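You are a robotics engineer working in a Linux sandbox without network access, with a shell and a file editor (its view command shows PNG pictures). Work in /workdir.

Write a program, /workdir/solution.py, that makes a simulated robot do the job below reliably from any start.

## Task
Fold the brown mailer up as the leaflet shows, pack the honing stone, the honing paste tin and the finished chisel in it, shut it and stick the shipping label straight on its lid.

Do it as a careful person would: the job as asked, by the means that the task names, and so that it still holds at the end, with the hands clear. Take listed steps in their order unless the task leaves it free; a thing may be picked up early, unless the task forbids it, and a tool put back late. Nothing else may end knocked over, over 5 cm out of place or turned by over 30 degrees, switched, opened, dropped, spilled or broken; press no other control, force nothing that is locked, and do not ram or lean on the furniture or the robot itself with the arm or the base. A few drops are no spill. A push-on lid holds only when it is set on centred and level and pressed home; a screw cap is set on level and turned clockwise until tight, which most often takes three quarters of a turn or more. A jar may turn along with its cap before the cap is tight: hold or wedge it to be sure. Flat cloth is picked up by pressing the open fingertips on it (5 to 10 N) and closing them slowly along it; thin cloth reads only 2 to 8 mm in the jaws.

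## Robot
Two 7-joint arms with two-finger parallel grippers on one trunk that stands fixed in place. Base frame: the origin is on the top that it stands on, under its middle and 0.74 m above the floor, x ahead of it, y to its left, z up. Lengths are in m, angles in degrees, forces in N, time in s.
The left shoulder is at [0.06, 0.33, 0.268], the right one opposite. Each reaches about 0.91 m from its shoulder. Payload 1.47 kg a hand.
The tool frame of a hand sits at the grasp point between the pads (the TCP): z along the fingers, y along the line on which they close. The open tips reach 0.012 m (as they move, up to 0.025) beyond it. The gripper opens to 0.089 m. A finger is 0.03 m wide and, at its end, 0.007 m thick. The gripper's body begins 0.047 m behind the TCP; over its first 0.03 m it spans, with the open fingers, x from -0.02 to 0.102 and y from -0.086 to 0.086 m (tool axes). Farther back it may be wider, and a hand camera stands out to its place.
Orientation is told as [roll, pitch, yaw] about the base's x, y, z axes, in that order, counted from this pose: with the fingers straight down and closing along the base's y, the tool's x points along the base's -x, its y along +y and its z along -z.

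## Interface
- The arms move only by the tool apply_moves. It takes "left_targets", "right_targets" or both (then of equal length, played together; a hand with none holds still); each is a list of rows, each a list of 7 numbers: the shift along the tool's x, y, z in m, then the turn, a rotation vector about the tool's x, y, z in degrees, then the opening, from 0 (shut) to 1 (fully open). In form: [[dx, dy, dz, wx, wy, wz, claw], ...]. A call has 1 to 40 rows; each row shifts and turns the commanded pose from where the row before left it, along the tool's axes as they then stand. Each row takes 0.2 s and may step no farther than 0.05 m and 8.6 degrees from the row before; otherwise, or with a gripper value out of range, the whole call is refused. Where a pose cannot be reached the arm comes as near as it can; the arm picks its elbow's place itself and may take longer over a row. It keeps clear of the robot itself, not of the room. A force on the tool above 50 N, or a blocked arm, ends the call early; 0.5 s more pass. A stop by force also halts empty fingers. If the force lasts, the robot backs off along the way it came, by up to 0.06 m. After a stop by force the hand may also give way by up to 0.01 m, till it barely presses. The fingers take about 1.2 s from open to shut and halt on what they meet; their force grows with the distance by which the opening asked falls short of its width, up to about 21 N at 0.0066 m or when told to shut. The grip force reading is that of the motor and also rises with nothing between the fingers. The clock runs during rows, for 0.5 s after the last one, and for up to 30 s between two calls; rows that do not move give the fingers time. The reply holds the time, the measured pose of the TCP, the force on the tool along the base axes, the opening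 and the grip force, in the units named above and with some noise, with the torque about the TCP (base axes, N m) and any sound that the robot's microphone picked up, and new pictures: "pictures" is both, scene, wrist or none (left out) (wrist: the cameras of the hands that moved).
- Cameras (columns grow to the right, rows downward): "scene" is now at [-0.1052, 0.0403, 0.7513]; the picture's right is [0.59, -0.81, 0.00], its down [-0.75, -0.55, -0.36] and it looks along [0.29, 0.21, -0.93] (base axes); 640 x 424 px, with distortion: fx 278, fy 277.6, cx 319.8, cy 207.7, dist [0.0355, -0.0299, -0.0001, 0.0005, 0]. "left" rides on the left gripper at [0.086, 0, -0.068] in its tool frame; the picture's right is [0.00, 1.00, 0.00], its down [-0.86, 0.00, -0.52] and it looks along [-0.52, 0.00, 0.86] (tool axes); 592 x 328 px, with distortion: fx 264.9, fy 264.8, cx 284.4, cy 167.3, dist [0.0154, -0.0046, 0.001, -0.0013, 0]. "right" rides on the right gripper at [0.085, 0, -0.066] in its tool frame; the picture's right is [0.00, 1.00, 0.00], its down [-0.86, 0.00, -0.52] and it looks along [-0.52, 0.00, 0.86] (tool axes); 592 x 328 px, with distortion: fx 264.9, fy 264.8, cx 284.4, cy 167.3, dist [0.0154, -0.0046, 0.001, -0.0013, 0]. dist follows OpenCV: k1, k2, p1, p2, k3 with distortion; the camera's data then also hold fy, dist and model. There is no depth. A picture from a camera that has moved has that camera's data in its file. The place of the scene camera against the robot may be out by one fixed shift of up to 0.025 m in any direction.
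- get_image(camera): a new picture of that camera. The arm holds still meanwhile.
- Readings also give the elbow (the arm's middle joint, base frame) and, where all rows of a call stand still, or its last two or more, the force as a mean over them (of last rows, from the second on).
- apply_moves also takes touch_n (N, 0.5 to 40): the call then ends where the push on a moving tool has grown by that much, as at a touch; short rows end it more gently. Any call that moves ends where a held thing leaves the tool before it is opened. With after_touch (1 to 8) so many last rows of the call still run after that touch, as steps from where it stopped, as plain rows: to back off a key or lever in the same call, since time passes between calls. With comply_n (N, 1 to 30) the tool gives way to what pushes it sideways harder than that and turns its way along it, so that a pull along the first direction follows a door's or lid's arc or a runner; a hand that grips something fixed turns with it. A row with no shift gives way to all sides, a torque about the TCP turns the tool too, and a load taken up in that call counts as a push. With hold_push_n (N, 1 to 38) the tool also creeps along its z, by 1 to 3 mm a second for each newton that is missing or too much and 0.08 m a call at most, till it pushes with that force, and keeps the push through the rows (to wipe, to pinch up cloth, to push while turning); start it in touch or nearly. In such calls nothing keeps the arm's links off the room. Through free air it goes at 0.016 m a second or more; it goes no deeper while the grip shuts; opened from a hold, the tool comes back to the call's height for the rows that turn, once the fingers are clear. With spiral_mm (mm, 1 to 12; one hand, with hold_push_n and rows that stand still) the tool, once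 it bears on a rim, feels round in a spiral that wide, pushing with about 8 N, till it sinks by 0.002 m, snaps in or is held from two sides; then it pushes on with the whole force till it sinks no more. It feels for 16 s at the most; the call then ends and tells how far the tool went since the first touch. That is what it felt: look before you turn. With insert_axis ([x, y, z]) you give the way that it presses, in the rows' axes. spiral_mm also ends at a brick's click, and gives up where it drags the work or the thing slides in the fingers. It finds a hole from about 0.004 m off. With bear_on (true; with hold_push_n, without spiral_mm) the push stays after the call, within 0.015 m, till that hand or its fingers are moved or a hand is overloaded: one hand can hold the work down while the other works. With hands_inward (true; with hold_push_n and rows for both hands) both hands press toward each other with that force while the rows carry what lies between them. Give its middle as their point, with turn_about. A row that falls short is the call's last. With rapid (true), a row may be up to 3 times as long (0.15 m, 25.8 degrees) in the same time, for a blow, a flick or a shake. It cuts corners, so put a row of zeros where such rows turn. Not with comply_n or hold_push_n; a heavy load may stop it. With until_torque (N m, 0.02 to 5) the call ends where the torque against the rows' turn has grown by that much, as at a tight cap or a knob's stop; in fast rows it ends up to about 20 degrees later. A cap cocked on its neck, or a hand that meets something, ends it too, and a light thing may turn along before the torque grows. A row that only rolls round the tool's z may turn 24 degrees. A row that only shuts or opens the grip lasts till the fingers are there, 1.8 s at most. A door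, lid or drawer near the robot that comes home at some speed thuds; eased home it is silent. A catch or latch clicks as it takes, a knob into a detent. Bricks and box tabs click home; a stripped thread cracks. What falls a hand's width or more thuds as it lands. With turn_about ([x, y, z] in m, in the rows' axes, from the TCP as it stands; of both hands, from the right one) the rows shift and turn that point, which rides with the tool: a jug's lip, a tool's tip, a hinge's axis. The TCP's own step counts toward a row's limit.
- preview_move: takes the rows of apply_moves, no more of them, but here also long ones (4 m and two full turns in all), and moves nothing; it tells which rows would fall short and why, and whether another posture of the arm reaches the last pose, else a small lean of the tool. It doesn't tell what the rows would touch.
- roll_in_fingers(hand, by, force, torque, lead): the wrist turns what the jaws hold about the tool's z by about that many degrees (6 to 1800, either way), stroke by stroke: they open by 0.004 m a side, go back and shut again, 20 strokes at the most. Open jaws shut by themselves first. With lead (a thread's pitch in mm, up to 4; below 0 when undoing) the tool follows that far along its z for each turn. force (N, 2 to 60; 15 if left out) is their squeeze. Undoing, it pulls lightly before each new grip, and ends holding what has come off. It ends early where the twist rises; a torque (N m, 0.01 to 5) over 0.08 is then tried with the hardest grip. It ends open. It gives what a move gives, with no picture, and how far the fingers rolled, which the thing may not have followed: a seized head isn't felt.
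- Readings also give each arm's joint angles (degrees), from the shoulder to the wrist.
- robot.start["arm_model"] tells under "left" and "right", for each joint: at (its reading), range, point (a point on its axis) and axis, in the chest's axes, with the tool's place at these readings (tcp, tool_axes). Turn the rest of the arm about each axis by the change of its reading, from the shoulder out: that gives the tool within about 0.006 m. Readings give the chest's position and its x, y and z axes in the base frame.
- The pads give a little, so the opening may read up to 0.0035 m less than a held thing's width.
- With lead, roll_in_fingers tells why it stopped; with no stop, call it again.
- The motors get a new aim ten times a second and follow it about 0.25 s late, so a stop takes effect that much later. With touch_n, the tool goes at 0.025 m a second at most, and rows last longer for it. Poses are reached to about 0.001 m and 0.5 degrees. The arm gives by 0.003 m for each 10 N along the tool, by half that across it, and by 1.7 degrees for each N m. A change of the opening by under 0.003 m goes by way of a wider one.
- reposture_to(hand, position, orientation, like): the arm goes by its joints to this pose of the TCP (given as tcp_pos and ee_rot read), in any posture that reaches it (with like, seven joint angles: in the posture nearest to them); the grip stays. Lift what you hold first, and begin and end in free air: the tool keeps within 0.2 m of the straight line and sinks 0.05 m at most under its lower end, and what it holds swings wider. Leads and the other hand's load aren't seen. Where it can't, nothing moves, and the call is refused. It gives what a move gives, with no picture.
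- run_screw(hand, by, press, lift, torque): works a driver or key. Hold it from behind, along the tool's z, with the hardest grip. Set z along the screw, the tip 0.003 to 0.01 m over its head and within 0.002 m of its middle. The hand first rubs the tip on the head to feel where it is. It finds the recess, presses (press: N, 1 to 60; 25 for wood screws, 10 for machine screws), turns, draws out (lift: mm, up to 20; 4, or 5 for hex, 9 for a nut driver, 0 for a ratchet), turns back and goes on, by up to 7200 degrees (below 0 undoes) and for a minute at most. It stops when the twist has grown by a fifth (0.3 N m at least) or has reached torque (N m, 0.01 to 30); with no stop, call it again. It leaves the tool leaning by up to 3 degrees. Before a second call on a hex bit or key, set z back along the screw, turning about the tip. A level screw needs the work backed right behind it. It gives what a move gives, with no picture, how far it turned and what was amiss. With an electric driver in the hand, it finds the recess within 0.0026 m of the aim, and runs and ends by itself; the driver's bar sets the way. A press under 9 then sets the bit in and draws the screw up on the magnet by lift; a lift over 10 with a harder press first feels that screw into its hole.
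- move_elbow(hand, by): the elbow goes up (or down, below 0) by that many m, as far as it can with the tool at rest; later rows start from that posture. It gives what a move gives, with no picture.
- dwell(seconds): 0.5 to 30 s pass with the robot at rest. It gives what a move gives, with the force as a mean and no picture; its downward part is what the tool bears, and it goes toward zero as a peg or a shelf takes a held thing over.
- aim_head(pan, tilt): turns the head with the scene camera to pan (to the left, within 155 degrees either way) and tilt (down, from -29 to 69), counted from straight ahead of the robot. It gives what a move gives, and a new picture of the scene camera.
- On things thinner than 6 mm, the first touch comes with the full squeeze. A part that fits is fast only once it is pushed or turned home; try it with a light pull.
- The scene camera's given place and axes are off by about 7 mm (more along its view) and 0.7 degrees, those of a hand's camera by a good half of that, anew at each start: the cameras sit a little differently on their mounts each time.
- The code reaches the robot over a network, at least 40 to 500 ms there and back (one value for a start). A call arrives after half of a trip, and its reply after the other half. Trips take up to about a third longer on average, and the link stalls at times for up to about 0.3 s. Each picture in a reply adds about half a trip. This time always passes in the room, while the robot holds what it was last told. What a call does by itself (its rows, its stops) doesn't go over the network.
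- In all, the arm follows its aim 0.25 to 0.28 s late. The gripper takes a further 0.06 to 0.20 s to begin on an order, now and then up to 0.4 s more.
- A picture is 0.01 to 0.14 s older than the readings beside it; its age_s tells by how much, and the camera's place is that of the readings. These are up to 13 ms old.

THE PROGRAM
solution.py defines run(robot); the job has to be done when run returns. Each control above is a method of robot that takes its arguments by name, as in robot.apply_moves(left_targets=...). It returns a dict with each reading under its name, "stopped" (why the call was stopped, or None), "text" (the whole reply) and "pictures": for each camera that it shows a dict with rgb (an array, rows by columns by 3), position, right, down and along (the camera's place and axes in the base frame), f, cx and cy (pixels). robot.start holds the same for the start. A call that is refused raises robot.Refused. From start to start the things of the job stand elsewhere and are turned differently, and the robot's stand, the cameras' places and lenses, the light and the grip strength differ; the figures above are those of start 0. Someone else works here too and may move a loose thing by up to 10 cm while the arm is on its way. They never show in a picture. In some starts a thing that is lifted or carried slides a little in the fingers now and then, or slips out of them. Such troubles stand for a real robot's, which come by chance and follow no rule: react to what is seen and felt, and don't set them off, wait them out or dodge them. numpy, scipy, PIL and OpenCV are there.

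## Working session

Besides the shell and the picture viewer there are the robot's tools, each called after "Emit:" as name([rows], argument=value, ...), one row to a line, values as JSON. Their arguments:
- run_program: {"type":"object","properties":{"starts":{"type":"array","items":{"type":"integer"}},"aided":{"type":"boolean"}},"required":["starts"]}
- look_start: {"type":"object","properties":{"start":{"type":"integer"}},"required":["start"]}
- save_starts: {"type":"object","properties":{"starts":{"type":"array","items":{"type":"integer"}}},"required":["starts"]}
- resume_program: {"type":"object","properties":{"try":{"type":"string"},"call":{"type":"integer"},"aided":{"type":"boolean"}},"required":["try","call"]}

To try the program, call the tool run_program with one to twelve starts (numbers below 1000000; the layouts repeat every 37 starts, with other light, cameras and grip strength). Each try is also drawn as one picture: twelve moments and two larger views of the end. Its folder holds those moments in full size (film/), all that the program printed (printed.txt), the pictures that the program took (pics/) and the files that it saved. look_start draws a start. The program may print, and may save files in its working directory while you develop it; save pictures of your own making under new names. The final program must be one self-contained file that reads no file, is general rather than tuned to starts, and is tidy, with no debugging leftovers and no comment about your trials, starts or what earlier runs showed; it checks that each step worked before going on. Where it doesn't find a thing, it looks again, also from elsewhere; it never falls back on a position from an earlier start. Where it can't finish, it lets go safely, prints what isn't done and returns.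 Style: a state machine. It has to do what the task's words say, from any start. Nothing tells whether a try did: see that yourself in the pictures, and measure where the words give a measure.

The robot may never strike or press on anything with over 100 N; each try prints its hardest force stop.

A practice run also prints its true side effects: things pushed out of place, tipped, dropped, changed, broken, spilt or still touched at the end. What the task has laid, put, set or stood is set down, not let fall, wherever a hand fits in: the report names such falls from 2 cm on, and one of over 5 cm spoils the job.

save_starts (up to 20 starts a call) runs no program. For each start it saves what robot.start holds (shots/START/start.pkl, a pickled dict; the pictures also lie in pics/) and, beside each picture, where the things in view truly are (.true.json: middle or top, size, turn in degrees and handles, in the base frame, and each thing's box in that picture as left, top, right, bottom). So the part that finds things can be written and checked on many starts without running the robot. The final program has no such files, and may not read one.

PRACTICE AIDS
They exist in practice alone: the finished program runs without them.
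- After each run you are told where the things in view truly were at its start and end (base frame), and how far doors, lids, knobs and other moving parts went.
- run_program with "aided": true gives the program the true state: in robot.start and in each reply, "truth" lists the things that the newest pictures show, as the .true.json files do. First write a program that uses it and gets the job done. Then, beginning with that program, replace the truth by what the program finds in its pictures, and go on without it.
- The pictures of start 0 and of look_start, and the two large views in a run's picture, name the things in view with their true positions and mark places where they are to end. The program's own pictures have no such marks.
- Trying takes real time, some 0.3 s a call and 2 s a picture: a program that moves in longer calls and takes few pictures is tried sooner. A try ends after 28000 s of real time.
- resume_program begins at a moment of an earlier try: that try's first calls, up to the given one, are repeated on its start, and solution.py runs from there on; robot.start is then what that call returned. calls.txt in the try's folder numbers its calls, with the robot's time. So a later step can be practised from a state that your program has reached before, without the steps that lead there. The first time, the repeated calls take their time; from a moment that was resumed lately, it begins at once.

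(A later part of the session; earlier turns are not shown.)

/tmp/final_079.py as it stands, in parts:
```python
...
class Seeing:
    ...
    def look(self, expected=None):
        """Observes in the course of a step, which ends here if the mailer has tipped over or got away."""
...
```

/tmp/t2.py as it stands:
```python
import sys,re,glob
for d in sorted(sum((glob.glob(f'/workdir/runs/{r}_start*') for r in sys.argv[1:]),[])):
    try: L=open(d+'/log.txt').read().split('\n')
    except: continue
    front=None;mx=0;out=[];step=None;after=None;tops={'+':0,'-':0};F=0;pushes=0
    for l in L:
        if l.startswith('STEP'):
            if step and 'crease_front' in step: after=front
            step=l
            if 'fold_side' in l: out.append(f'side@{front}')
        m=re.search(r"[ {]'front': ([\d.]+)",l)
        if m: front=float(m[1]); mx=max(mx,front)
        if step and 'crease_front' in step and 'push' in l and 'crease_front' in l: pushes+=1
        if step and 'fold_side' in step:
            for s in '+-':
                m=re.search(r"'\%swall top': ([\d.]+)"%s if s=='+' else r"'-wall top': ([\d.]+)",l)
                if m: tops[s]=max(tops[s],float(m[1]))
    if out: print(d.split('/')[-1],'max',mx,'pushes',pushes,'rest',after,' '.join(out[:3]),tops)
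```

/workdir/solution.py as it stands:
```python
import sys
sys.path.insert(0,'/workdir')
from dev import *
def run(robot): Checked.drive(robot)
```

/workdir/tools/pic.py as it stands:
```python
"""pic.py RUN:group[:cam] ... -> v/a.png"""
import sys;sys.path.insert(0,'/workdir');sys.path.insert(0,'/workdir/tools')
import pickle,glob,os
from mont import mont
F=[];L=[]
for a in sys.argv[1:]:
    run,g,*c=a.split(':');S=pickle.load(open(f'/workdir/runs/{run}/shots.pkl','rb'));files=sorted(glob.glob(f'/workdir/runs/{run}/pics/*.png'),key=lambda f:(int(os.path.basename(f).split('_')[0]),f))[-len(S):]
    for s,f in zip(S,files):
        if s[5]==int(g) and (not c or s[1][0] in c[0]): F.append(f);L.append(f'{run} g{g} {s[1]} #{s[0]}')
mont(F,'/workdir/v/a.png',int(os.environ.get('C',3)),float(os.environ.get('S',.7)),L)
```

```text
truly, at the start (base frame, m): brown mailer middle [0.282, -0.25, 0.002], turned 87.0 degrees; honing stone middle [0.137, -0.692, 0.009], turned 142.0 degrees; brown mailer inside top [0.278, -0.25, 0.003], turned 87.0 degrees; honing paste tin middle [0.302, -0.718, 0.009], turned -114.0 degrees; finished chisel middle [0.215, -0.505, 0.01], turned 156.0 degrees; shipping label middle [0.21, 0.183, 0.075], turned 121.0 degrees; brown mailer right front ear middle [0.38, -0.122, 0.002], turned to -0.0 degrees (shut 90.0, open 0.0); brown mailer right inner wall middle [0.292, -0.041, 0.002], turned to 0.0 degrees (shut 90.0, open 0.0); brown mailer right wall top middle [0.29, -0.075, 0.002], turned to 0.0 degrees (shut 90.0, open 0.0); brown mailer right outer wall middle [0.289, -0.11, 0.002], turned to 0.0 degrees (shut 90.0, open 0.0); brown mailer right back ear middle [0.197, -0.113, 0.002], turned to 0.0 degrees (shut 90.0, open 0.0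); brown mailer front wall middle [0.374, -0.254, 0.002], turned to 0.0 degrees (shut 90.0, open 0.0); maple dowel middle [0.137, -1.022, 0.033], turned 90.0 degrees; label feeder middle [0.182, 0.166, 0.038], turned 121.0 degrees; brown mailer back wall middle [0.189, -0.245, 0.002], turned to -0.0 degrees (shut 90.0, open 0.0); brown mailer right lid wing middle [0.102, -0.12, 0.002], turned to 0.0 degrees (shut 90.0, open 0.0)
truly, at the end (base frame, m): brown mailer middle [0.287, -0.039, 0.002], turned 118.0 degrees; shipping label middle [0.266, -0.016, 0.064], turned 113.0 degrees; brown mailer left wall top middle [0.337, -0.131, 0.065], turned to 84.1 degrees (shut 90.0, open 0.0); brown mailer left lid wing middle [0.329, -0.126, 0.039], turned to 89.1 degrees (shut 90.0, open 0.0); brown mailer left outer wall middle [0.338, -0.134, 0.033], turned to 89.6 degrees (shut 90.0, open 0.0); brown mailer left inner wall middle [0.335, -0.128, 0.034], turned to 95.2 degrees (shut 90.0, open 0.0); brown mailer right wall top middle [0.237, 0.054, 0.065], turned to 84.7 degrees (shut 90.0, open 0.0); brown mailer front wall middle [0.342, -0.009, 0.033], turned to 87.7 degrees (shut 90.0, open 0.0); brown mailer right front ear middle [0.268, 0.071, 0.033], turned to 89.5 degrees (shut 90.0, open 0.0); brown mailer tuck flap middle [0.337, -0.012, 0.032], turned to 84.1 degrees (shut 90.0, open 0.0); brown mailer lid middle [0.283, -0.041, 0.062], turned to 95.0 degrees (shut 90.0, open 0.0); brown mailer right lid wing middle [0.236, 0.045, 0.039], turned to 89.1 degrees (shut 90.0, open 0.0); brown mailer right inner wall middle [0.239, 0.051, 0.034], turned to 94.6 degrees (shut 90.0, open 0.0); brown mailer right outer wall middle [0.235, 0.057, 0.033], turned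 to 89.6 degrees (shut 90.0, open 0.0); brown mailer back wall middle [0.231, -0.068, 0.033], turned to 87.2 degrees (shut 90.0, open 0.0); label feeder middle [0.182, 0.166, 0.038], turned 121.0 degrees
truly, parts that move: brown mailer right front ear turns from 90 (shut) to 0 (open) degrees: -0 at the start, -72.6 to 164.9 on the way, 89.5 at the end; brown mailer right inner wall turns from 90 (shut) to 0 (open) degrees: 0 at the start, 0 to 108.4 on the way, 94.6 at the end; brown mailer right wall top turns from 90 (shut) to 0 (open) degrees: 0 at the start, -0.7 to 91.2 on the way, 84.7 at the end; brown mailer right outer wall turns from 90 (shut) to 0 (open) degrees: 0 at the start, -0.1 to 90.4 on the way, 89.6 at the end; brown mailer right back ear turns from 90 (shut) to 0 (open) degrees: 0 at the start, -3.5 to 166 on the way, 89.5 at the end; brown mailer front wall turns from 90 (shut) to 0 (open) degrees: 0 at the start, 0 to 162.4 on the way, 87.7 at the end; brown mailer back wall turns from 90 (shut) to 0 (open) degrees: -0 at the start, -0.4 to 138.1 on the way, 87.2 at the end; brown mailer right lid wing turns from 90 (shut) to 0 (open) degrees: 0 at the start, 0 to 158.8 on the way, 89.1 at the end
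calls 612 cpu 89 trouble: the front wall did not come up

start 2245: the program ran to its end; ended at 797 s after 575 calls; force stops 0; side effects: none; picture: runs/085_start2245/film.png
truly, at the start (base frame, m): brown mailer middle [0.23, -0.133, 0.002], turned 100.0 degrees; honing stone middle [0.045, -0.576, 0.009], turned 164.0 degrees; brown mailer inside top [0.226, -0.134, 0.003], turned 100.0 degrees; honing paste tin middle [0.308, -0.552, 0.009], turned -30.0 degrees; finished chisel middle [0.257, -0.409, 0.01], turned -160.0 degrees; shipping label middle [0.235, 0.24, 0.075], turned 71.0 degrees; brown mailer front wall middle [0.322, -0.118, 0.002], turned to 0.0 degrees (shut 90.0, open 0.0); brown mailer right front ear middle [0.299, 0.013, 0.002], turned to -0.0 degrees (shut 90.0, open 0.0); brown mailer left front ear middle [0.342, -0.249, 0.002], turned to -0.0 degrees (shut 90.0, open 0.0); brown mailer right outer wall middle [0.207, 0.005, 0.002], turned to 0.0 degrees (shut 90.0, open 0.0); maple dowel middle [0.137, -0.922, 0.033], turned 90.0 degrees; brown mailer right wall top middle [0.201, 0.039, 0.002], turned to 0.0 degrees (shut 90.0, open 0.0); brown mailer left outer wall middle [0.253, -0.271, 0.002], turned to 0.0 degrees (shut 90.0, open 0.0); brown mailer right inner wall middle [0.195, 0.073, 0.002], turned to 0.0 degrees (shut 90.0, open 0.0); maple dowel middle [0.137, -0.964, 0.033], turned 90.0 degrees; brown mailer left wall top middle [0.259, -0.306, 0.002], turned to 0.0 degrees (shut 90.0, open 0.0)
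truly, at the end (base frame, m): shipping label middle [0.27, -0.015, 0.064], turned 115.0 degrees; brown mailer left wall top middle [0.341, -0.13, 0.065], turned to 84.3 degrees (shut 90.0, open 0.0); brown mailer left lid wing middle [0.335, -0.124, 0.039], turned to 89.1 degrees (shut 90.0, open 0.0); brown mailer left outer wall middle [0.343, -0.133, 0.033], turned to 89.6 degrees (shut 90.0, open 0.0); brown mailer left inner wall middle [0.339, -0.126, 0.034], turned to 95.0 degrees (shut 90.0, open 0.0); brown mailer right wall top middle [0.239, 0.054, 0.065], turned to 87.7 degrees (shut 90.0, open 0.0); brown mailer front wall middle [0.345, -0.007, 0.033], turned to 87.2 degrees (shut 90.0, open 0.0); brown mailer right front ear middle [0.27, 0.071, 0.033], turned to 89.5 degrees (shut 90.0, open 0.0); brown mailer tuck flap middle [0.34, -0.01, 0.032], turned to 85.5 degrees (shut 90.0, open 0.0); brown mailer lid middle [0.287, -0.039, 0.062], turned to 93.7 degrees (shut 90.0, open 0.0); brown mailer right lid wing middle [0.24, 0.046, 0.039], turned to 89.1 degrees (shut 90.0, open 0.0); brown mailer right inner wall middle [0.241, 0.051, 0.034], turned to 91.6 degrees (shut 90.0, open 0.0); brown mailer right outer wall middle [0.237, 0.057, 0.033], turned to 89.5 degrees (shut 90.0, open 0.0); brown mailer back wall middle [0.236, -0.068, 0.033], turned to 88.5 degrees (shut 90.0, open 0.0); label feeder middle [0.204, 0.251, 0.038], turned 71.0 degrees
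truly, parts that move: brown mailer front wall turns from 90 (shut) to 0 (open) degrees: 0 at the start, 0 to 159.9 on the way, 87.2 at the end; brown mailer right front ear turns from 90 (shut) to 0 (open) degrees: -0 at the start, -61.5 to 167.9 on the way, 89.5 at the end; brown mailer left front ear turns from 90 (shut) to 0 (open) degrees: -0 at the start, -61.5 to 167.1 on the way, 89.5 at the end; brown mailer right outer wall turns from 90 (shut) to 0 (open) degrees: 0 at the start, -0.6 to 90.4 on the way, 89.5 at the end; brown mailer right wall top turns from 90 (shut) to 0 (open) degrees: 0 at the start, -0.7 to 98.6 on the way, 87.7 at the end; brown mailer left outer wall turns from 90 (shut) to 0 (open) degrees: 0 at the start, 0 to 90.4 on the way, 89.6 at the end; brown mailer right inner wall turns from 90 (shut) to 0 (open) degrees: 0 at the start, 0 to 110 on the way, 91.6 at the end; brown mailer left wall top turns from 90 (shut) to 0 (open) degrees: 0 at the start, 0 to 99 on the way, 84.3 at the end
calls 575 cpu 82

start 2246: the program ran to its end; ended at 1733 s after 977 calls; force stops 0; side effects: none; picture: runs/085_start2246/film.png
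truly, at the start (base frame, m): brown mailer middle [0.213, 0.115, 0.002], turned 98.0 degrees; honing stone middle [0.261, -0.186, 0.009], turned 57.0 degrees; brown mailer inside top [0.209, 0.114, 0.003], turned 98.0 degrees; honing paste tin middle [0.274, -0.064, 0.012], turned 22.0 degrees; finished chisel middle [0.03, -0.206, 0.01], turned -34.0 degrees; brown mailer left front ear middle [0.321, -0.004, 0.002], turned to 0.0 degrees (shut 90.0, open 0.0); brown mailer right front ear middle [0.286, 0.258, 0.002], turned to -0.0 degrees (shut 90.0, open 0.0); brown mailer front wall middle [0.305, 0.127, 0.002], turned to 0.0 degrees (shut 90.0, open 0.0); brown mailer left wall top middle [0.236, -0.059, 0.002], turned to 0.0 degrees (shut 90.0, open 0.0); brown mailer left outer wall middle [0.231, -0.024, 0.002], turned to -0.0 degrees (shut 90.0, open 0.0); brown mailer left inner wall middle [0.24, -0.093, 0.002], turned to 0.0 degrees (shut 90.0, open 0.0); brown mailer right inner wall middle [0.185, 0.322, 0.002], turned to 0.0 degrees (shut 90.0, open 0.0); brown mailer right wall top middle [0.19, 0.288, 0.002], turned to 0.0 degrees (shut 90.0, open 0.0); brown mailer right outer wall middle [0.194, 0.253, 0.002], turned to 0.0 degrees (shut 90.0, open 0.0); brown mailer left back ear middle [0.139, -0.029, 0.002], turned to 0.0 degrees (shut 90.0, open 0.0); label feeder middle [0.119, 0.543, 0.038], turned 111.0 degrees
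truly, at the end (base frame, m): brown mailer middle [0.261, -0.08, 0.002], turned 99.0 degrees; shipping label middle [0.253, -0.055, 0.064], turned 99.0 degrees; brown mailer left wall top middle [0.278, -0.184, 0.065], turned to 86.9 degrees (shut 90.0, open 0.0); brown mailer left front ear middle [0.313, -0.178, 0.033], turned to 89.5 degrees (shut 90.0, open 0.0); brown mailer right wall top middle [0.245, 0.024, 0.065], turned to 84.2 degrees (shut 90.0, open 0.0); brown mailer right front ear middle [0.28, 0.029, 0.033], turned to 89.5 degrees (shut 90.0, open 0.0); brown mailer left outer wall middle [0.278, -0.187, 0.033], turned to 89.5 degrees (shut 90.0, open 0.0); brown mailer left lid wing middle [0.27, -0.177, 0.039], turned to 89.1 degrees (shut 90.0, open 0.0); brown mailer left inner wall middle [0.277, -0.18, 0.034], turned to 92.4 degrees (shut 90.0, open 0.0); brown mailer right lid wing middle [0.24, 0.015, 0.039], turned to 89.1 degrees (shut 90.0, open 0.0); brown mailer right inner wall middle [0.245, 0.02, 0.034], turned to 95.1 degrees (shut 90.0, open 0.0); brown mailer right outer wall middle [0.244, 0.027, 0.033], turned to 89.6 degrees (shut 90.0, open 0.0); brown mailer front wall middle [0.323, -0.07, 0.033], turned to 87.2 degrees (shut 90.0, open 0.0); brown mailer tuck flap middle [0.316, -0.071, 0.032], turned to 82.7 degrees (shut 90.0, open 0.0); brown mailer lid middle [0.255, -0.081, 0.062], turned to 96.3 degrees (shut 90.0, open 0.0); brown mailer back wall middle [0.198, -0.09, 0.033], turned to 85.9 degrees (shut 90.0, open 0.0)
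truly, parts that move: brown mailer left front ear turns from 90 (shut) to 0 (open) degrees: 0 at the start, -74.8 to 165.9 on the way, 89.5 at the end; brown mailer right front ear turns from 90 (shut) to 0 (open) degrees: -0 at the start, -74.8 to 163.7 on the way, 89.5 at the end; brown mailer front wall turns from 90 (shut) to 0 (open) degrees: 0 at the start, 0 to 162.9 on the way, 87.2 at the end; brown mailer left wall top turns from 90 (shut) to 0 (open) degrees: 0 at the start, -0.7 to 98.3 on the way, 86.9 at the end; brown mailer left outer wall turns from 90 (shut) to 0 (open) degrees: -0 at the start, -0.6 to 90.4 on the way, 89.5 at the end; brown mailer left inner wall turns from 90 (shut) to 0 (open) degrees: 0 at the start, 0 to 108 on the way, 92.4 at the end; brown mailer right inner wall turns from 90 (shut) to 0 (open) degrees: 0 at the start, -0.4 to 109.1 on the way, 95.1 at the end; brown mailer right wall top turns from 90 (shut) to 0 (open) degrees: 0 at the start, -0.4 to 98.8 on the way, 84.2 at the end
calls 977 cpu 233 trouble: the front wall did not come up | trouble: the mailer has tipped over backward | trouble: no free way was found for the right hand | trouble: nothing was felt under the holding hand | trouble: the mailer has tipped over backward | trouble: nothing was felt under the holding hand | trouble: no free way was found for the right hand | trouble: no free way was found for the right hand

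start 2247: the program ran to its end; ended at 1171 s after 638 calls; force stops 0; side effects: none; picture: runs/085_start2247/film.png
truly, at the start (base frame, m): brown mailer middle [0.238, 0.027, 0.002], turned 60.0 degrees; honing stone middle [0.307, -0.355, 0.009], turned 30.0 degrees; brown mailer inside top [0.234, 0.029, 0.003], turned 60.0 degrees; honing paste tin middle [0.345, -0.457, 0.009], turned -137.0 degrees; finished chisel middle [0.214, -0.214, 0.01], turned -177.0 degrees; shipping label middle [0.319, 0.382, 0.075], turned 60.0 degrees; brown mailer right front ear middle [0.384, 0.095, 0.002], turned to -0.0 degrees (shut 90.0, open 0.0); brown mailer front wall middle [0.318, -0.02, 0.002], turned to 0.0 degrees (shut 90.0, open 0.0); brown mailer right outer wall middle [0.308, 0.148, 0.002], turned to 0.0 degrees (shut 90.0, open 0.0); brown mailer right wall top middle [0.326, 0.178, 0.002], turned to 0.0 degrees (shut 90.0, open 0.0); brown mailer right inner wall middle [0.343, 0.208, 0.002], turned to 0.0 degrees (shut 90.0, open 0.0); brown mailer left front ear middle [0.251, -0.134, 0.002], turned to -0.0 degrees (shut 90.0, open 0.0); brown mailer right back ear middle [0.225, 0.187, 0.002], turned to 0.0 degrees (shut 90.0, open 0.0); brown mailer back wall middle [0.157, 0.073, 0.002], turned to -0.0 degrees (shut 90.0, open 0.0); brown mailer left outer wall middle [0.168, -0.095, 0.002], turned to 0.0 degrees (shut 90.0, open 0.0); brown mailer left inner wall middle [0.133, -0.154, 0.002], turned to 0.0 degrees (shut 90.0, open 0.0)
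truly, at the end (base frame, m): shipping label middle [0.36, 0.183, 0.064], turned 90.0 degrees; brown mailer left wall top middle [0.364, 0.053, 0.065], turned to 86.1 degrees (shut 90.0, open 0.0); brown mailer right wall top middle [0.363, 0.263, 0.065], turned to 83.1 degrees (shut 90.0, open 0.0); brown mailer right front ear middle [0.398, 0.263, 0.033], turned to 89.5 degrees (shut 90.0, open 0.0); brown mailer left lid wing middle [0.36, 0.061, 0.039], turned to 89.1 degrees (shut 90.0, open 0.0); brown mailer right lid wing middle [0.358, 0.255, 0.039], turned to 89.1 degrees (shut 90.0, open 0.0); brown mailer left outer wall middle [0.364, 0.05, 0.033], turned to 89.5 degrees (shut 90.0, open 0.0); brown mailer right outer wall middle [0.363, 0.267, 0.033], turned to 89.6 degrees (shut 90.0, open 0.0); brown mailer left inner wall middle [0.364, 0.057, 0.034], turned to 93.3 degrees (shut 90.0, open 0.0); brown mailer right inner wall middle [0.363, 0.259, 0.034], turned to 96.2 degrees (shut 90.0, open 0.0); brown mailer lid middle [0.359, 0.158, 0.062], turned to 94.8 degrees (shut 90.0, open 0.0); brown mailer front wall middle [0.426, 0.158, 0.033], turned to 87.4 degrees (shut 90.0, open 0.0); brown mailer tuck flap middle [0.42, 0.158, 0.032], turned to 84.4 degrees (shut 90.0, open 0.0); label feeder middle [0.29, 0.398, 0.038], turned 60.0 degrees; brown mailer back wall middle [0.301, 0.158, 0.033], turned to 87.4 degrees (shut 90.0, open 0.0)
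truly, parts that move: brown mailer right front ear turns from 90 (shut) to 0 (open) degrees: -0 at the start, -75.1 to 163.1 on the way, 89.5 at the end; brown mailer front wall turns from 90 (shut) to 0 (open) degrees: 0 at the start, 0 to 162.8 on the way, 87.4 at the end; brown mailer right outer wall turns from 90 (shut) to 0 (open) degrees: 0 at the start, -0.5 to 90.4 on the way, 89.6 at the end; brown mailer right wall top turns from 90 (shut) to 0 (open) degrees: 0 at the start, -0.7 to 99.1 on the way, 83.1 at the end; brown mailer right inner wall turns from 90 (shut) to 0 (open) degrees: 0 at the start, 0 to 108 on the way, 96.2 at the end; brown mailer left front ear turns from 90 (shut) to 0 (open) degrees: -0 at the start, -75.1 to 165.7 on the way, 89.5 at the end; brown mailer right back ear turns from 90 (shut) to 0 (open) degrees: 0 at the start, -2.6 to 165.2 on the way, 89.5 at the end; brown mailer back wall turns from 90 (shut) to 0 (open) degrees: -0 at the start, -0 to 137.1 on the way, 87.4 at the end
calls 638 cpu 73
```

```bash
cd /workdir; cp /tmp/final_079.py solution.py
for d in runs/085_start*; do echo "$(basename $d) $(grep -E "^(SLIP [0-9]+ label|LABEL)" $d/log.txt | head -3 | sed -E "s/'//g; s/array//g; s/ +/ /g; s/SLIP [0-9]+ label/S/; s/True//g; s/\[0.06[0-9], 0.0[0-9]+\]//" | tr '\n' '|' | tr -d '()' | cut -c1-200)"; done; python /tmp/t2.py 085 | sed "s/'//g"
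```

```text
085_start2223 S [ 3.1 0. -0.7] 0.8  true, [ 2.1, 4.5, -1.4], 75, 96.0|S [ 1.6 0. -1. ] 0.8  true, [ 1.5, 4.4, -1.5], 75, 96.0|LABEL  [-2. 24. 64.] -0.4 true, [-2., 26., 64.], -1, 2, |
085_start2227 S [ 3.2 0. -0.6] 0.1  true, [ 2. , 4.7, -1.7], 75, 96.0|S [ 2.5 0. -1.2] 0.2  true, [ 1.8, 4.7, -1.7], 75, 96.0|LABEL  [-2. 26. 64.] -0.9 true, [-2., 26., 64.], -1, 2, |
085_start2230 S [ 3.1 0. -1.1] -0.9  true, [0.6, 4.9, 0.9], 75, 95.0|S [ 2.7 0. -0.2] 1.6 False true, [0.5, 4.6, 0.1], 75, 95.0|LABEL  [-4. 24. 64.] -0.5 true, [-3., 24., 64.], -1, 2, |
085_start2236 S [-0.9 0. 2.1] 2.0 False true, [ 0.3, 4.1, -0.7], 75, 112.0|S [ 1.2 0. -2.8] -1.0  true, [0.3, 4.6, 0.2], 75, 112.0|LABEL  [-4. 26. 64.] -0.6 true, [-3., 25., 64.], -1, 2, |
085_start2239 S [0.7 0. 0.3] -2.0  true, [0.2, 4.3, 0.7], 75, 122.0|S [ 1.3 0. -3.4] -6.4  true, [-0. , 4.3, 0.8], 75, 121.0|LABEL  [-8. 29. 64.] -5.1 true, [-8., 29., 65.], -5, 2, |
085_start2242 S [ 1.2 0. -0.7] -0.1  true, [ 2.1, 4.3, -1.1], 75, 94.0|S [ 3.1 0. -0. ] 0.6  true, [ 2.1, 4.8, -0.2], 75, 94.0|LABEL  [-3. 26. 64.] -0.1 true, [-3., 27., 64.], 0, 2, |
085_start2245 S [2.4 0. 0. ] -0.7  true, [0.8, 5.2, 1.6], 75, 122.0|S [ 1.2 0. -2.9] -4.6  true, [0.9, 4.6, 0.7], 75, 122.0|LABEL  [-7. 29. 64.] -4.3 true, [-7., 29., 65.], -4, 2, |
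085_start2246 S [ 3.1 0. -1.2] 2.0  true, [-0.8, 4.5, 0.7], 75, 103.0|S [0. 0. 0.6] 0.1  true, [-1. , 4.5, 0.5], 75, 103.0|LABEL  [-4. 24. 64.] 0.6 true, [-4., 24., 64.], 0, 2, |
085_start2247 S [ 2.3 0. -1.6] 1.9  true, [ 0. , 4.5, -1.4], 76, 94.0|S [ 1.5 0. -0.6] 0.9 False true, [-0.4, 4.2, -1.3], 75, 94.0|LABEL  [-4. 25. 64.] -0.4 true, [-3., 25., 64.], -1, 2, |
085_start2248 S [-1.4 0. -0.8] 0.5  true, [-0.5, 4.7, -2.6], 75, 94.0|S [ 1.2 0. -0.6] -0.5  true, [-0.9, 4.2, -2.4], 75, 94.0|LABEL  [-2. 23. 64.] 0.1 true, [-2., 22., 64.], 0, 2, |
085_start2254 S [1.7 0. 1. ] 2.2  true, [1.4, 4.3, 0.3], 75, 93.0|S [3. 0. 0.3] 3.6 False true, [1.3, 3.7, 0.7], 75, 94.0|LABEL  [-2. 26. 64.] -0.1 true, [-4., 26., 64.], 0, 2, |
085_start2256 S [ 2.9 0. -0.6] 1.6  true, [3.2, 4.1, 0.5], 75, 94.0|S [4.5 0. 1. ] 0.2  true, [3.1, 4. , 0.6], 75, 94.0|LABEL  [-4. 27. 64.] 0.5 true, [-4., 28., 64.], 1, 2, |
085_start2223 max 159.2 pushes 4 rest 88.0 side@88.0 side@87.7 {+: 99.2, -: 99.2}
085_start2227 max 162.6 pushes 4 rest 89.0 side@87.7 side@87.8 {+: 99.3, -: 99.3}
085_start2230 max 162.8 pushes 4 rest 88.0 side@88.0 side@87.8 {+: 95.8, -: 95.9}
085_start2236 max 159.4 pushes 4 rest 88.0 side@88.0 side@87.4 {+: 99.2, -: 99.1}
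085_start2239 max 162.4 pushes 4 rest 89.0 side@87.6 side@87.8 {+: 91.2, -: 98.4}
085_start2242 max 158.8 pushes 4 rest 89.0 side@87.6 side@87.8 {+: 99.1, -: 99.0}
085_start2245 max 159.9 pushes 4 rest 87.0 side@87.1 side@87.3 {+: 98.6, -: 99.0}
085_start2246 max 162.9 pushes 4 rest 88.0 side@87.1 side@87.3 {+: 98.8, -: 98.3}
085_start2247 max 162.8 pushes 4 rest 89.0 side@87.7 side@87.5 {+: 99.1, -: 99.1}
085_start2248 max 160.3 pushes 4 rest 89.0 side@86.8 side@87.0 {+: 99.0, -: 98.2}
085_start2254 max 159.5 pushes 4 rest 88.0 side@88.0 side@86.9 {+: 97.3, -: 94.9}
085_start2256 max 161.6 pushes 4 rest 90.0 side@88.0 side@87.3 {+: 92.8, -: 93.2}
```

```bash
cd /workdir; a=""; for s in 2239 2245 2254 2230; do g=$(grep -E "^SLIP [0-9]+ label" runs/085_start$s/log.txt | tail -1 | cut -d' ' -f2); a="$a 085_start$s:$g"; done; python tools/pic.py $a; cat src/bc_things.py
```

```text
# ---------------------------------------------------------------- finding the other things

STONE, TIN, CHISEL = ITEMS = "honing stone", "honing paste tin", "finished chisel"
LABEL, LABEL_HEIGHT = 0.1, 0.075


def block(first, last, half_width, foot, top):
    return np.array([(x, y, z) for x in (first, last) for y in (-half_width, half_width) for z in (foot, top)])


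SOLIDS = {          # the parts of each thing: colour and corners; the first part is the one to look for
    STONE: [("orange", block(-0.05, 0.05, 0.014, 0, 0.017))],
    TIN: [("green", np.array([0.025 * level(a) + z * UP for a in range(0, 360, 20) for z in (0, 0.017)]))],
    CHISEL: [("brown", block(-0.084, 0.004, 0.011, 0.001, 0.019)), ("yellow", block(0.066, 0.083, 0.004, 0.006, 0.014)),
             ("yellow", block(0.009, 0.016, 0.005, 0.01, 0.016))],
    "label": [("white", block(-0.05, 0.05, 0.05, 0, 0))],
    "feeder": [("white", block(-0.05, 0.05, 0.05, 0, 0)), ("slate", block(-0.087, -0.054, 0.056, 0, 0)),
               ("feeder", block(-0.089, 0.017, 0.058, -LABEL_HEIGHT, 0))]}


def likeness(name, pictures, place, rotation):
    """For each picture and part of a thing at that place: the evidence for it, and the most that this could be."""
    return np.array([[picture.covered(colour, corners @ rotation.T + place) for colour, corners in SOLIDS[name]] for picture in pictures])


def climb(score, start, steps):
    """The values near start at which score is highest."""
    steps = vec(*steps)
    found = optimize.minimize(lambda x: -score(start + steps * x), np.zeros(len(steps)), method="Nelder-Mead", options={
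        "initial_simplex": np.vstack([np.zeros(len(steps)), np.eye(len(steps))]), "xatol": 0.03, "fatol": 1e9})
    return start + steps * found.x


def patches(name, pictures, height):
    """Where there are patches of that thing's colour that are not too small or large for it; the best fitting first."""
    (colour, corners), found = SOLIDS[name][0], []
    for picture in pictures:
        mask = cv2.morphologyEx((picture.evidence(colour) > 0).astype(np.uint8), cv2.MORPH_OPEN, np.ones((3, 3), np.uint8))
        _, _, stats, middles = cv2.connectedComponentsWithStats(mask)
        for size, place in zip(stats[1:, 4], picture.on_level(middles[1:], height + corners[:, 2].mean())):
            share = size / picture.covered(colour, corners - corners.mean(0) + place)[1]
            if 0.2 < share < 2.5:
                found.append((abs(np.log(share)), place))
    return [place for _, place in sorted(found, key=lambda patch: patch[0])]


def locate(name, pictures, height, allowed, known=None):
    """The pose (x, y, facing) at that height at which a thing shows best, of those that are allowed, with the share
    of it that is seen in the clearest picture. A pose that is known already is tried too."""
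    def parts(pose):
        return likeness(name, pictures, vec(*pose[:2], height), turn(UP, pose[2]))

    def score(pose):
        return parts(pose)[..., 0].sum()

    def shares(pose):
        found = parts(pose)
        return found[..., 0] / found[..., 1] @ unit((3, 1.5 if name == CHISEL else 3, 1)[:found.shape[1]]) ** 2

    def around(place, facing):
        return vec(*(place - turn(UP, facing) @ middle)[:2], facing)

    middle, places = SOLIDS[name][0][1].mean(0), []
    for place in filter(allowed, patches(name, pictures, height)):
        places += [place] * all(np.linalg.norm(place - taken) > 0.015 for taken in places)
    starts = [max((around(place, facing) for facing in range(0, 360, 360 if name == TIN else 15)), key=score) for place in places[:8]]
    starts = sorted(starts, key=lambda pose: shares(pose).sum())[-2:] + ([vec(*known)] if known and places else [])
    poses = [climb(score, start, (0.005, 0.005, 6)) for start in starts]
    if name == CHISEL:
        poses += [around(vec(*pose[:2], 0) + turn(UP, pose[2]) @ middle, pose[2] + 180) for pose in poses]
    poses = [climb(score, pose, (-0.002, -0.002, -2)) for pose in poses if allowed(pose)]
    best = max(poses, key=lambda pose: shares(pose).sum() + (0.03 * cos(pose[2] - known[2]) if known else 0), default=None)
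    return best, 0.0 if best is None else shares(best).max()


def table_bounds(pictures, box):
    """The table's front edge and its right and left ends, from its green top."""
    xs, ys = np.arange(0.1, 0.62, 0.004), np.arange(-1.1, 1.1, 0.004)
    grid = np.stack(np.meshgrid(xs, ys, [0.0]), -1)[:, :, 0]
    green = np.max([lookup(picture.colour("table").astype(np.float32), picture.project(grid)) for picture in pictures], 0) > 0.5
    green = ndimage.binary_opening(green, np.ones((3, 3)))
    ahead = np.percentile((xs * green)[np.abs(ys - 0.05) < 0.35].max(1), 70)
    card = box.points()[:, 1]
    top = (green[:, xs < ahead - 0.02].mean(1) > 0.1) | ((ys > card.min()) & (ys < card.max())) | (np.abs(ys) < 0.3)
    return vec(ahead + 0.012, ys[~top & (ys < 0)].max(initial=-1.1), ys[~top & (ys > 0)].min(initial=1.1))
```

View /workdir/v/a.png

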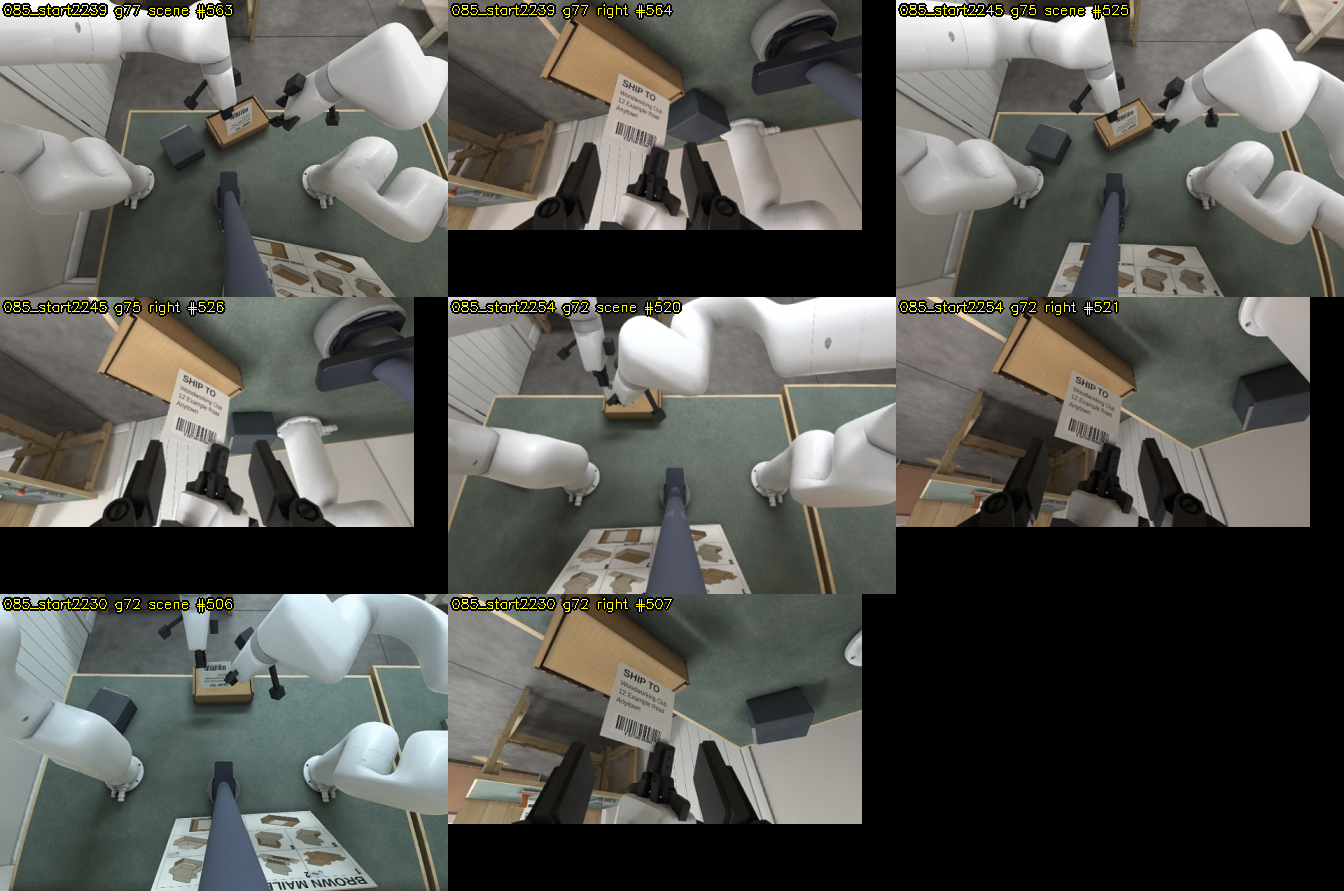

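```bash
cd /workdir; cat src/h_label.py; cat dev.py | head -80; wc -l src/*.py
```

```text
# ---------------------------------------------------------------- the label

BEND = LABEL / 6                    # from the label's middle to where its gripped end bends
BITE = 0.0183                       # from there to the fingertips
CORNER = 0.042                      # from its middle line to the fingers' middle
LABEL_SPOT = (-0.003, 0.025)        # where its middle belongs on the lid
LID_TOP = 0.0645


def on_label(label, side, pitch, roll=0.0, grip=0.0, out=0.0):
    """The hand of that side at a corner of the label's free end. The label is given by its middle and heading."""
    centre, ahead = label[0], level(label[1])
    aside = side * np.cross(UP, ahead)
    tip = centre + BEND * ahead + CORNER * aside + arc(ahead, pitch, BITE + out) + 0.0008 * UP
    return turned(tip_at(tip, tool_axes(aside, ahead, 90 - pitch), grip), centre + BEND * aside, turn(side * ahead, roll))


def laying_path(box, side):
    """The label's far edge meets the lid first; then the rest is lowered on to it."""
    edge = box.at(LABEL_SPOT[0] - LABEL / 2, LABEL_SPOT[1] + side * CORNER, LID_TOP + 0.001)
    return [tip_at(edge + arc(box.x, chord, reach), tool_axes(side * box.y, box.x, 90 - pitch), 0) for chord, pitch, reach in
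            keyframes([(76, 70, 0.085), (55, 58, 0.085), (32, 48, 0.0842), (8.3, 40, 0.0816)], 16)]


def regripped(waypoint, shift, swing):
    """That waypoint for a hand in which the label has slid by shift and turned by swing."""
    axes = waypoint[1] @ turn(EY, -swing)
    return waypoint[0] - axes @ shift, axes, waypoint[2]


def off_label(box, side):
    return moved(laying_path(box, side)[-1], 0.032 * box.x + 0.008 * UP)[:2] + (0.08,)


def on_laid_label(box, side):
    """The hand of that side, as it keeps the label down while the other one lets go."""
    return tip_at(box.at(LABEL_SPOT[0] - 0.017, LABEL_SPOT[1] + 0.005 * side, LID_TOP),
                  tool_axes(side * box.y, side * box.y - 0.6 * box.x, 15), 0)


class Labelling:
    """Takes the label off its feeder and sticks it on the lid."""

    def take_label(self):
        """Peels it from one corner."""
        rig, side = self.rig, self.label_side
        hand = near_hand(side)
        self.stand_by(other(hand))
        self.let_go(hand)
        before = self.feeder
        for bearing, distance, slant in ((0, 0.2, 45), (0, 0.25, 52), (35 * side, 0.24, 50)):
            with contextlib.suppress(NoWay):
                self.go(hand, view(before[0], before[1] + bearing, distance, slant))
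                break
        if not self.find("feeder", hand) or np.linalg.norm(self.feeder[0] - before[0]) > 0.03:
            raise Failed("the label was not where it had been")
        label = self.feeder
        place, axes, grip = on_label(label, side, 5, grip=0.2, out=0.035)
        self.reach(hand, "label", [(place + 0.025 * UP + 0.01 * level(label[1]), axes, grip), on_label(label, side, 22, 18)], 0.2)
        if rig.move(hand, [(place - 0.003 * UP,), on_label(label, side, 5, grip=0.2)], step=0.005, touch_n=7):
            raise Failed("a finger met the feeder")
        rig.set_grip(hand, 0)
        rig.move(hand, [on_label(label, side, *at) for at in ((12, 4), (18, 10), (22, 18))] + STILL, swing=3)
        place, axes, _ = on_label(label, side, 25)
        if rig.move(hand, [(place + 0.025 * UP, axes)], step=0.004, touch_n=8):
            rig.move(hand, [on_label(label, side, 5)], step=0.01)
            raise Failed("the label would not peel")
        del self.busy[hand]
        self.label_state = "in hand"
        rig.move(hand, [(place + 0.12 * UP, on_label(label, side, 45)[1])], step=0.02)
        rig.load[hand] = np.array([(x, 0, z) for x in (-0.08, -0.04, 0) for z in (0.06, 0.1)])

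    def return_label(self):
        """Lays a label that cannot be used back on its feeder."""
        hand, laid = near_hand(self.label_side), on_label(self.feeder, self.label_side, 25)
        self.stand_by(other(hand))
        self.go(hand, moved(laid, 0.06 * UP), [laid])
        self.rig.move(hand, [moved(laid, 0.004 * UP)], step=0.01, touch_n=6)
        self.engage(hand, "label", 0.1, 0.05)
        self.label_state = "on its feeder"

    def label_slip(self, hand):
        """How far the label has slid and turned in the fingers, if it has. What seems so from afar is checked from near by."""
        (place, axes), middle = self.rig.pose(hand), vec(-CORNER, 0, tip_reach(0) + BITE + BEND)

        def beyond(least_shift, least_swing):
            pictures = [picture for picture in self.snap("scene", other(hand)) if abs(unit(picture.eye - place) @ axes[:, 1]) > 0.2]
            shift, swing, seen = self.slip("label", hand, middle, turn(EX, 90), pictures)
            return (shift, swing) if seen and (np.linalg.norm(shift) > least_shift or abs(swing) > least_swing) else None

        if not beyond(0.005, 3):
            return None
        for bearing in (140, 125, 45):
            with contextlib.suppress(NoWay):
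                self.go(other(hand), view(place + axes @ middle, self.box.facing - bearing * side_of(hand), 0.26, 55))
                slid = beyond(0.005, 3)
                self.stand_by(other(hand))
                return slid
        return beyond(0.008, 6)

    def lay_label(self):
        rig, side = self.rig, self.label_side
        hand, helper = near_hand(side), near_hand(-side)
        self.stand_by(helper)
        box = self.look()
        way = laying_path(box, side) + [off_label(box, side)]
        self.go(hand, moved(way[0], 0.03 * UP), way)
        if slid := self.label_slip(hand):
            way = [regripped(pose, *slid) for pose in way]
        rig.check(hand, way)
        self.engage(hand, "label", 0.08, 0.04)
        self.label_state = "laid"
        rig.move(hand, way[:1] + STILL * 2, step=0.005)
        rig.move(hand, way[1:-1], step=0.008)
        rig.load[hand] = np.zeros((0, 3))
        with contextlib.suppress(NoWay):
            self.hold_down(helper, "label", on_laid_label(box, -side), 12)
        rig.set_grip(hand, 0.08)
        rig.move(hand, way[-1:], step=0.004)
        self.engage(hand, "air")
        self.let_go(hand, helper)

    def press_label(self):
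        """Dabs it all over, so that no part of it can be pushed into a fold."""
        rig, hand = self.rig, near_hand(-self.label_side)
        self.stand_by(other(hand), hand)
        box = self.look()
        if not self.spot_laid_label():
            self.label_state = "on its feeder"
            raise Failed("the label is not on the lid")
        axes, rows = tool_axes(box.x), (-1, 0, 1)
        spots = [self.label[0] * vec(1, 1, 0) + LABEL / 3 * (row * box.x + place * (1 - 2 * (row % 2)) * box.y) + LID_TOP * UP
                 for row in rows for place in rows]
        self.reach(hand, "label", [tip_at(spot + 0.02 * UP, axes, 0) for spot in spots])
        for spot in spots:
            rig.move(hand, [(rig.aim[hand][0] + 0.012 * UP,), tip_at(spot + 0.007 * UP, axes, 0)])
            rig.shift(hand, -0.017 * UP, step=0.003, touch_n=9)
        self.stand_by(hand)
        self.look()
        if not self.spot_laid_label():
            raise Failed("the label did not stay on the lid")
        self.label_state = "pressed"
"""dev harness: loads src/*.py into one namespace, adds logging + truth"""
import sys, glob, time, pickle, os
for f in sorted(glob.glob('/workdir/src/*.py')): exec(compile(open(f).read(),f,'exec'),globals())
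np.set_printoptions(precision=4,suppress=True,linewidth=220)
TRUTH={};REC=[]
class Spy:
    def __init__(s,robot):
        s._r=robot;REC.append(('start',{},{a:b for a,b in robot.start.items() if a not in('pictures','truth','text')}));s.start=robot.start;s.Refused=robot.Refused;s.n=0;s.take(robot.start);s.quiet=False
    def take(s,rep):
        for t in rep.get('truth') or []: TRUTH[t['name'].replace('brown mailer ','')]=t
    def __getattr__(s,name):
        f=getattr(s._r,name)
        def g(**k):
            s.n+=1;rep=f(**k);s.take(rep);REC.append((name,k,{a:b for a,b in rep.items() if a not in('pictures','truth','text')}));pickle.dump(REC,open('rec.pkl','wb'))
            fr=sys._getframe(1);names=[]
            while fr:
                if fr.f_code.co_name not in('call','play','together','move','shift','run','<lambda>','<module>','g') and ('/workdir' in fr.f_code.co_filename or 'solution' in fr.f_code.co_filename): names.append(f'{fr.f_code.co_name}:{fr.f_lineno}')
                fr=fr.f_back
            hs=[h for h in HANDS if h+'_targets' in k or k.get('hand')==h or np.linalg.norm(rep.get(h+'_wrist_force',0))>2.5]
            extra=[l for l in rep['text'].split('\n') if not l.startswith(('left_','right_','time_s','chest','head','left joints','right joints','truth'))]
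            ex=' | '.join(extra).replace("the force on the tool changed by as much as was asked; the commanded pose now lies on the row's line, as far along as the tool got",'touch')[:230]
            o=f"#{s.n} {rep.get('time_s',0):.0f}s {'<'.join(names[:2])} {name if name!='apply_moves' else ''}"
            for h in hs: o+=f" {h[0]}{np.round(np.array(rep[h+'_tcp_pos'])*1e3,1)} F={rep[h+'_wrist_force']} w={rep[h+'_gripper_width']*1e3:.1f}"+(f" T={rep[h+'_ft_torque']} q={np.round(rep[h+'_joint angles']).astype(int)}" if VERB[0] else '')+(f" ELBOW{rep[h+'_elbow'][2]:.2f}" if rep[h+'_elbow'][2]<0.3 else '')
            if rep.get('truth'):
                T=rep['truth'];o+=' '+str({SHORT(t['name']):t['now'] for t in T if 'now' in t and abs(t['now'])>0.9})+str([(t['centre'],t['yaw'],t['tilt']) for t in T if t['name']=='brown mailer'])
            print(o,ex);return rep
        return g
VERB=[0];FORCE=True
def SHORT(n): return n.replace('brown mailer ','').replace('right ','+').replace('left ','-').replace(' wall','')
def log(): sys.stdout=open('log.txt','w',buffering=1)
def true_box():
    t=TRUTH['brown mailer'];R=turn(UP,t['yaw']-90);return vec(t['centre'][0],t['centre'][1],0),R[:,0],R[:,1]
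def start_no(): return int(os.getcwd().split('start')[-1].split('_')[0].split('/')[0])
def ang(n): return TRUTH[n]['now']
TNAME={'front':'front wall','back':'back wall','lid':'lid','tuck':'tuck flap'}
for _s,_n in((1,'right'),(-1,'left')):
    for _k,_v in(('front ear','front ear'),('back ear','back ear'),('outer','outer wall'),('top','wall top'),('inner','inner wall'),('wing','lid wing')): TNAME[_k,_s]=_n+' '+_v
def true_mailer(things,old=None):
    T={t['name'].replace('brown mailer ',''):t for t in things}
    b=T.get('brown mailer')
    folds=dict(old.folds) if old else {}
    for k,v in TNAME.items():
        if v in T: folds[k]=T[v]['now']
    if b is None and old is None: return None
    x0=[*b['centre'][:2],b['yaw']-90] if b else [*old.centre[:2],old.facing]
    def res(p):
        m=Mailer(p[:2],p[2],folds);o=[(p[0]-x0[0])*(1 if b else .01),(p[1]-x0[1])*(1 if b else .01),(p[2]-x0[2])*(.001 if b else 1e-5)]
        for k,v in TNAME.items():
            if v in T:
                R,sh=m.frame(PANELS[k][0]);out=R@PANELS[k][2];d=vec(*T[v]['pivot'])-(R@PANELS[k][1]+sh)
                if PANELS[k][0]=='base' or k[0] in('top','inner'): o+=list(d[:2])
                else: ax=np.cross(out,R[:,2]);o+=list((d-ax*(d@ax))[:2]*0.5)
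        return o
    p=optimize.least_squares(res,x0,x_scale=[.001,.001,.3]).x
    return Mailer(p[:2],p[2],folds)
EDGE=[.405,.432,.48,.489,.426,.399,.372,.48,.354,.474,.489,.387,.435,.48,.381,.372,.435,.354,.399,.351,.411,.387,.381,.489,.432,.375,.36,.432,.369,.423,.441,.429,.351,.471,.432,.408,.42]
EDGE=[v+.006 for v in EDGE];EDGE[26]=.312
YMIN=[.72-.005*v for v in (226,255,277,213,232,305,305,228,242,274,265,262,226,305,305,228,305,232,270,320,300,320,230,305,305,305,232,262,222,305,262,222,305,228,228,262,228)]
def table_of(n): n%=37;return vec(EDGE[n],YMIN[n]+.01,YMIN[n]+1.2)
def item_of(t): return Item(t['name'],(t['centre'][0],t['centre'][1],max(0,t['centre'][2]-SIZES[t['name']][2]/2-.0005)),t['yaw'])
class Saving:
    def begin(s,name):
        n=s.rig.robot.n+getattr(s,'n0',0);print('STEP',name,'after call',n)
        d={k:v for k,v in s.__dict__.items() if k not in('rig','steps')};d['_rig']=(s.rig.aim,s.rig.grip,s.rig.loaded,s.rig.load,{k:v for k,v in s.rig.reply.items() if k!='pictures'})
        d['tries']={**s.tries,name:s.tries[name]-1};d['n0']=n
        try: os.makedirs('states',exist_ok=True);pickle.dump(d,open(f'states/{n}.pkl','wb'))
        except Exception as e: print('nosave',e)
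    @classmethod
    def load(c,robot,run,n):
        s=c.__new__(c);d=pickle.load(open(f'/workdir/runs/{run}/states/{n}.pkl','rb'));rg=d.pop('_rig');robot.start={**rg[4],**robot.start}
        s.latched=set();s.options=None;s.__dict__.update(d);s.rig=Rig(robot);s.rig.edge=s.table[0] if s.table is not None else .5;s.rig.aim,s.rig.grip,s.rig.loaded,s.rig.load=rg[:4]
        if s.box: s.note_obstacles()
        return s
def sn(n): return n if isinstance(n,str) else ('+' if n[1]>0 else '-')+''.join(w[0] for w in n[0].split())
def diff(box,true,lim=3):
    d=true.local(box.centre)*1e3
    return f'({d[0]:4.1f},{d[1]:4.1f},{box.facing-true.facing:4.1f}) '+' '.join(f'{sn(n)}:{box.folds[n]:.0f}/{true.folds[n]:.0f}' for n in NAMES[1:] if abs(box.folds[n]-true.folds[n])>lim)
class Checked(Saving,Job):
    """the real program; logs how far what it sees is from the truth, if there is any"""
    note=('survey',);things=()
   141 src/a_core.py
   149 src/ab_arm.py
   292 src/ac_rig.py
   135 src/b_mailer.py
   365 src/bb_vision.py
    87 src/bc_things.py
   219 src/c_paths.py
   102 src/d_handling.py
   310 src/e_fold.py
   212 src/f_room.py
   301 src/g_pack.py
   144 src/h_label.py
   166 src/i_seeing.py
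   129 src/k_job.py
  2752 total
```

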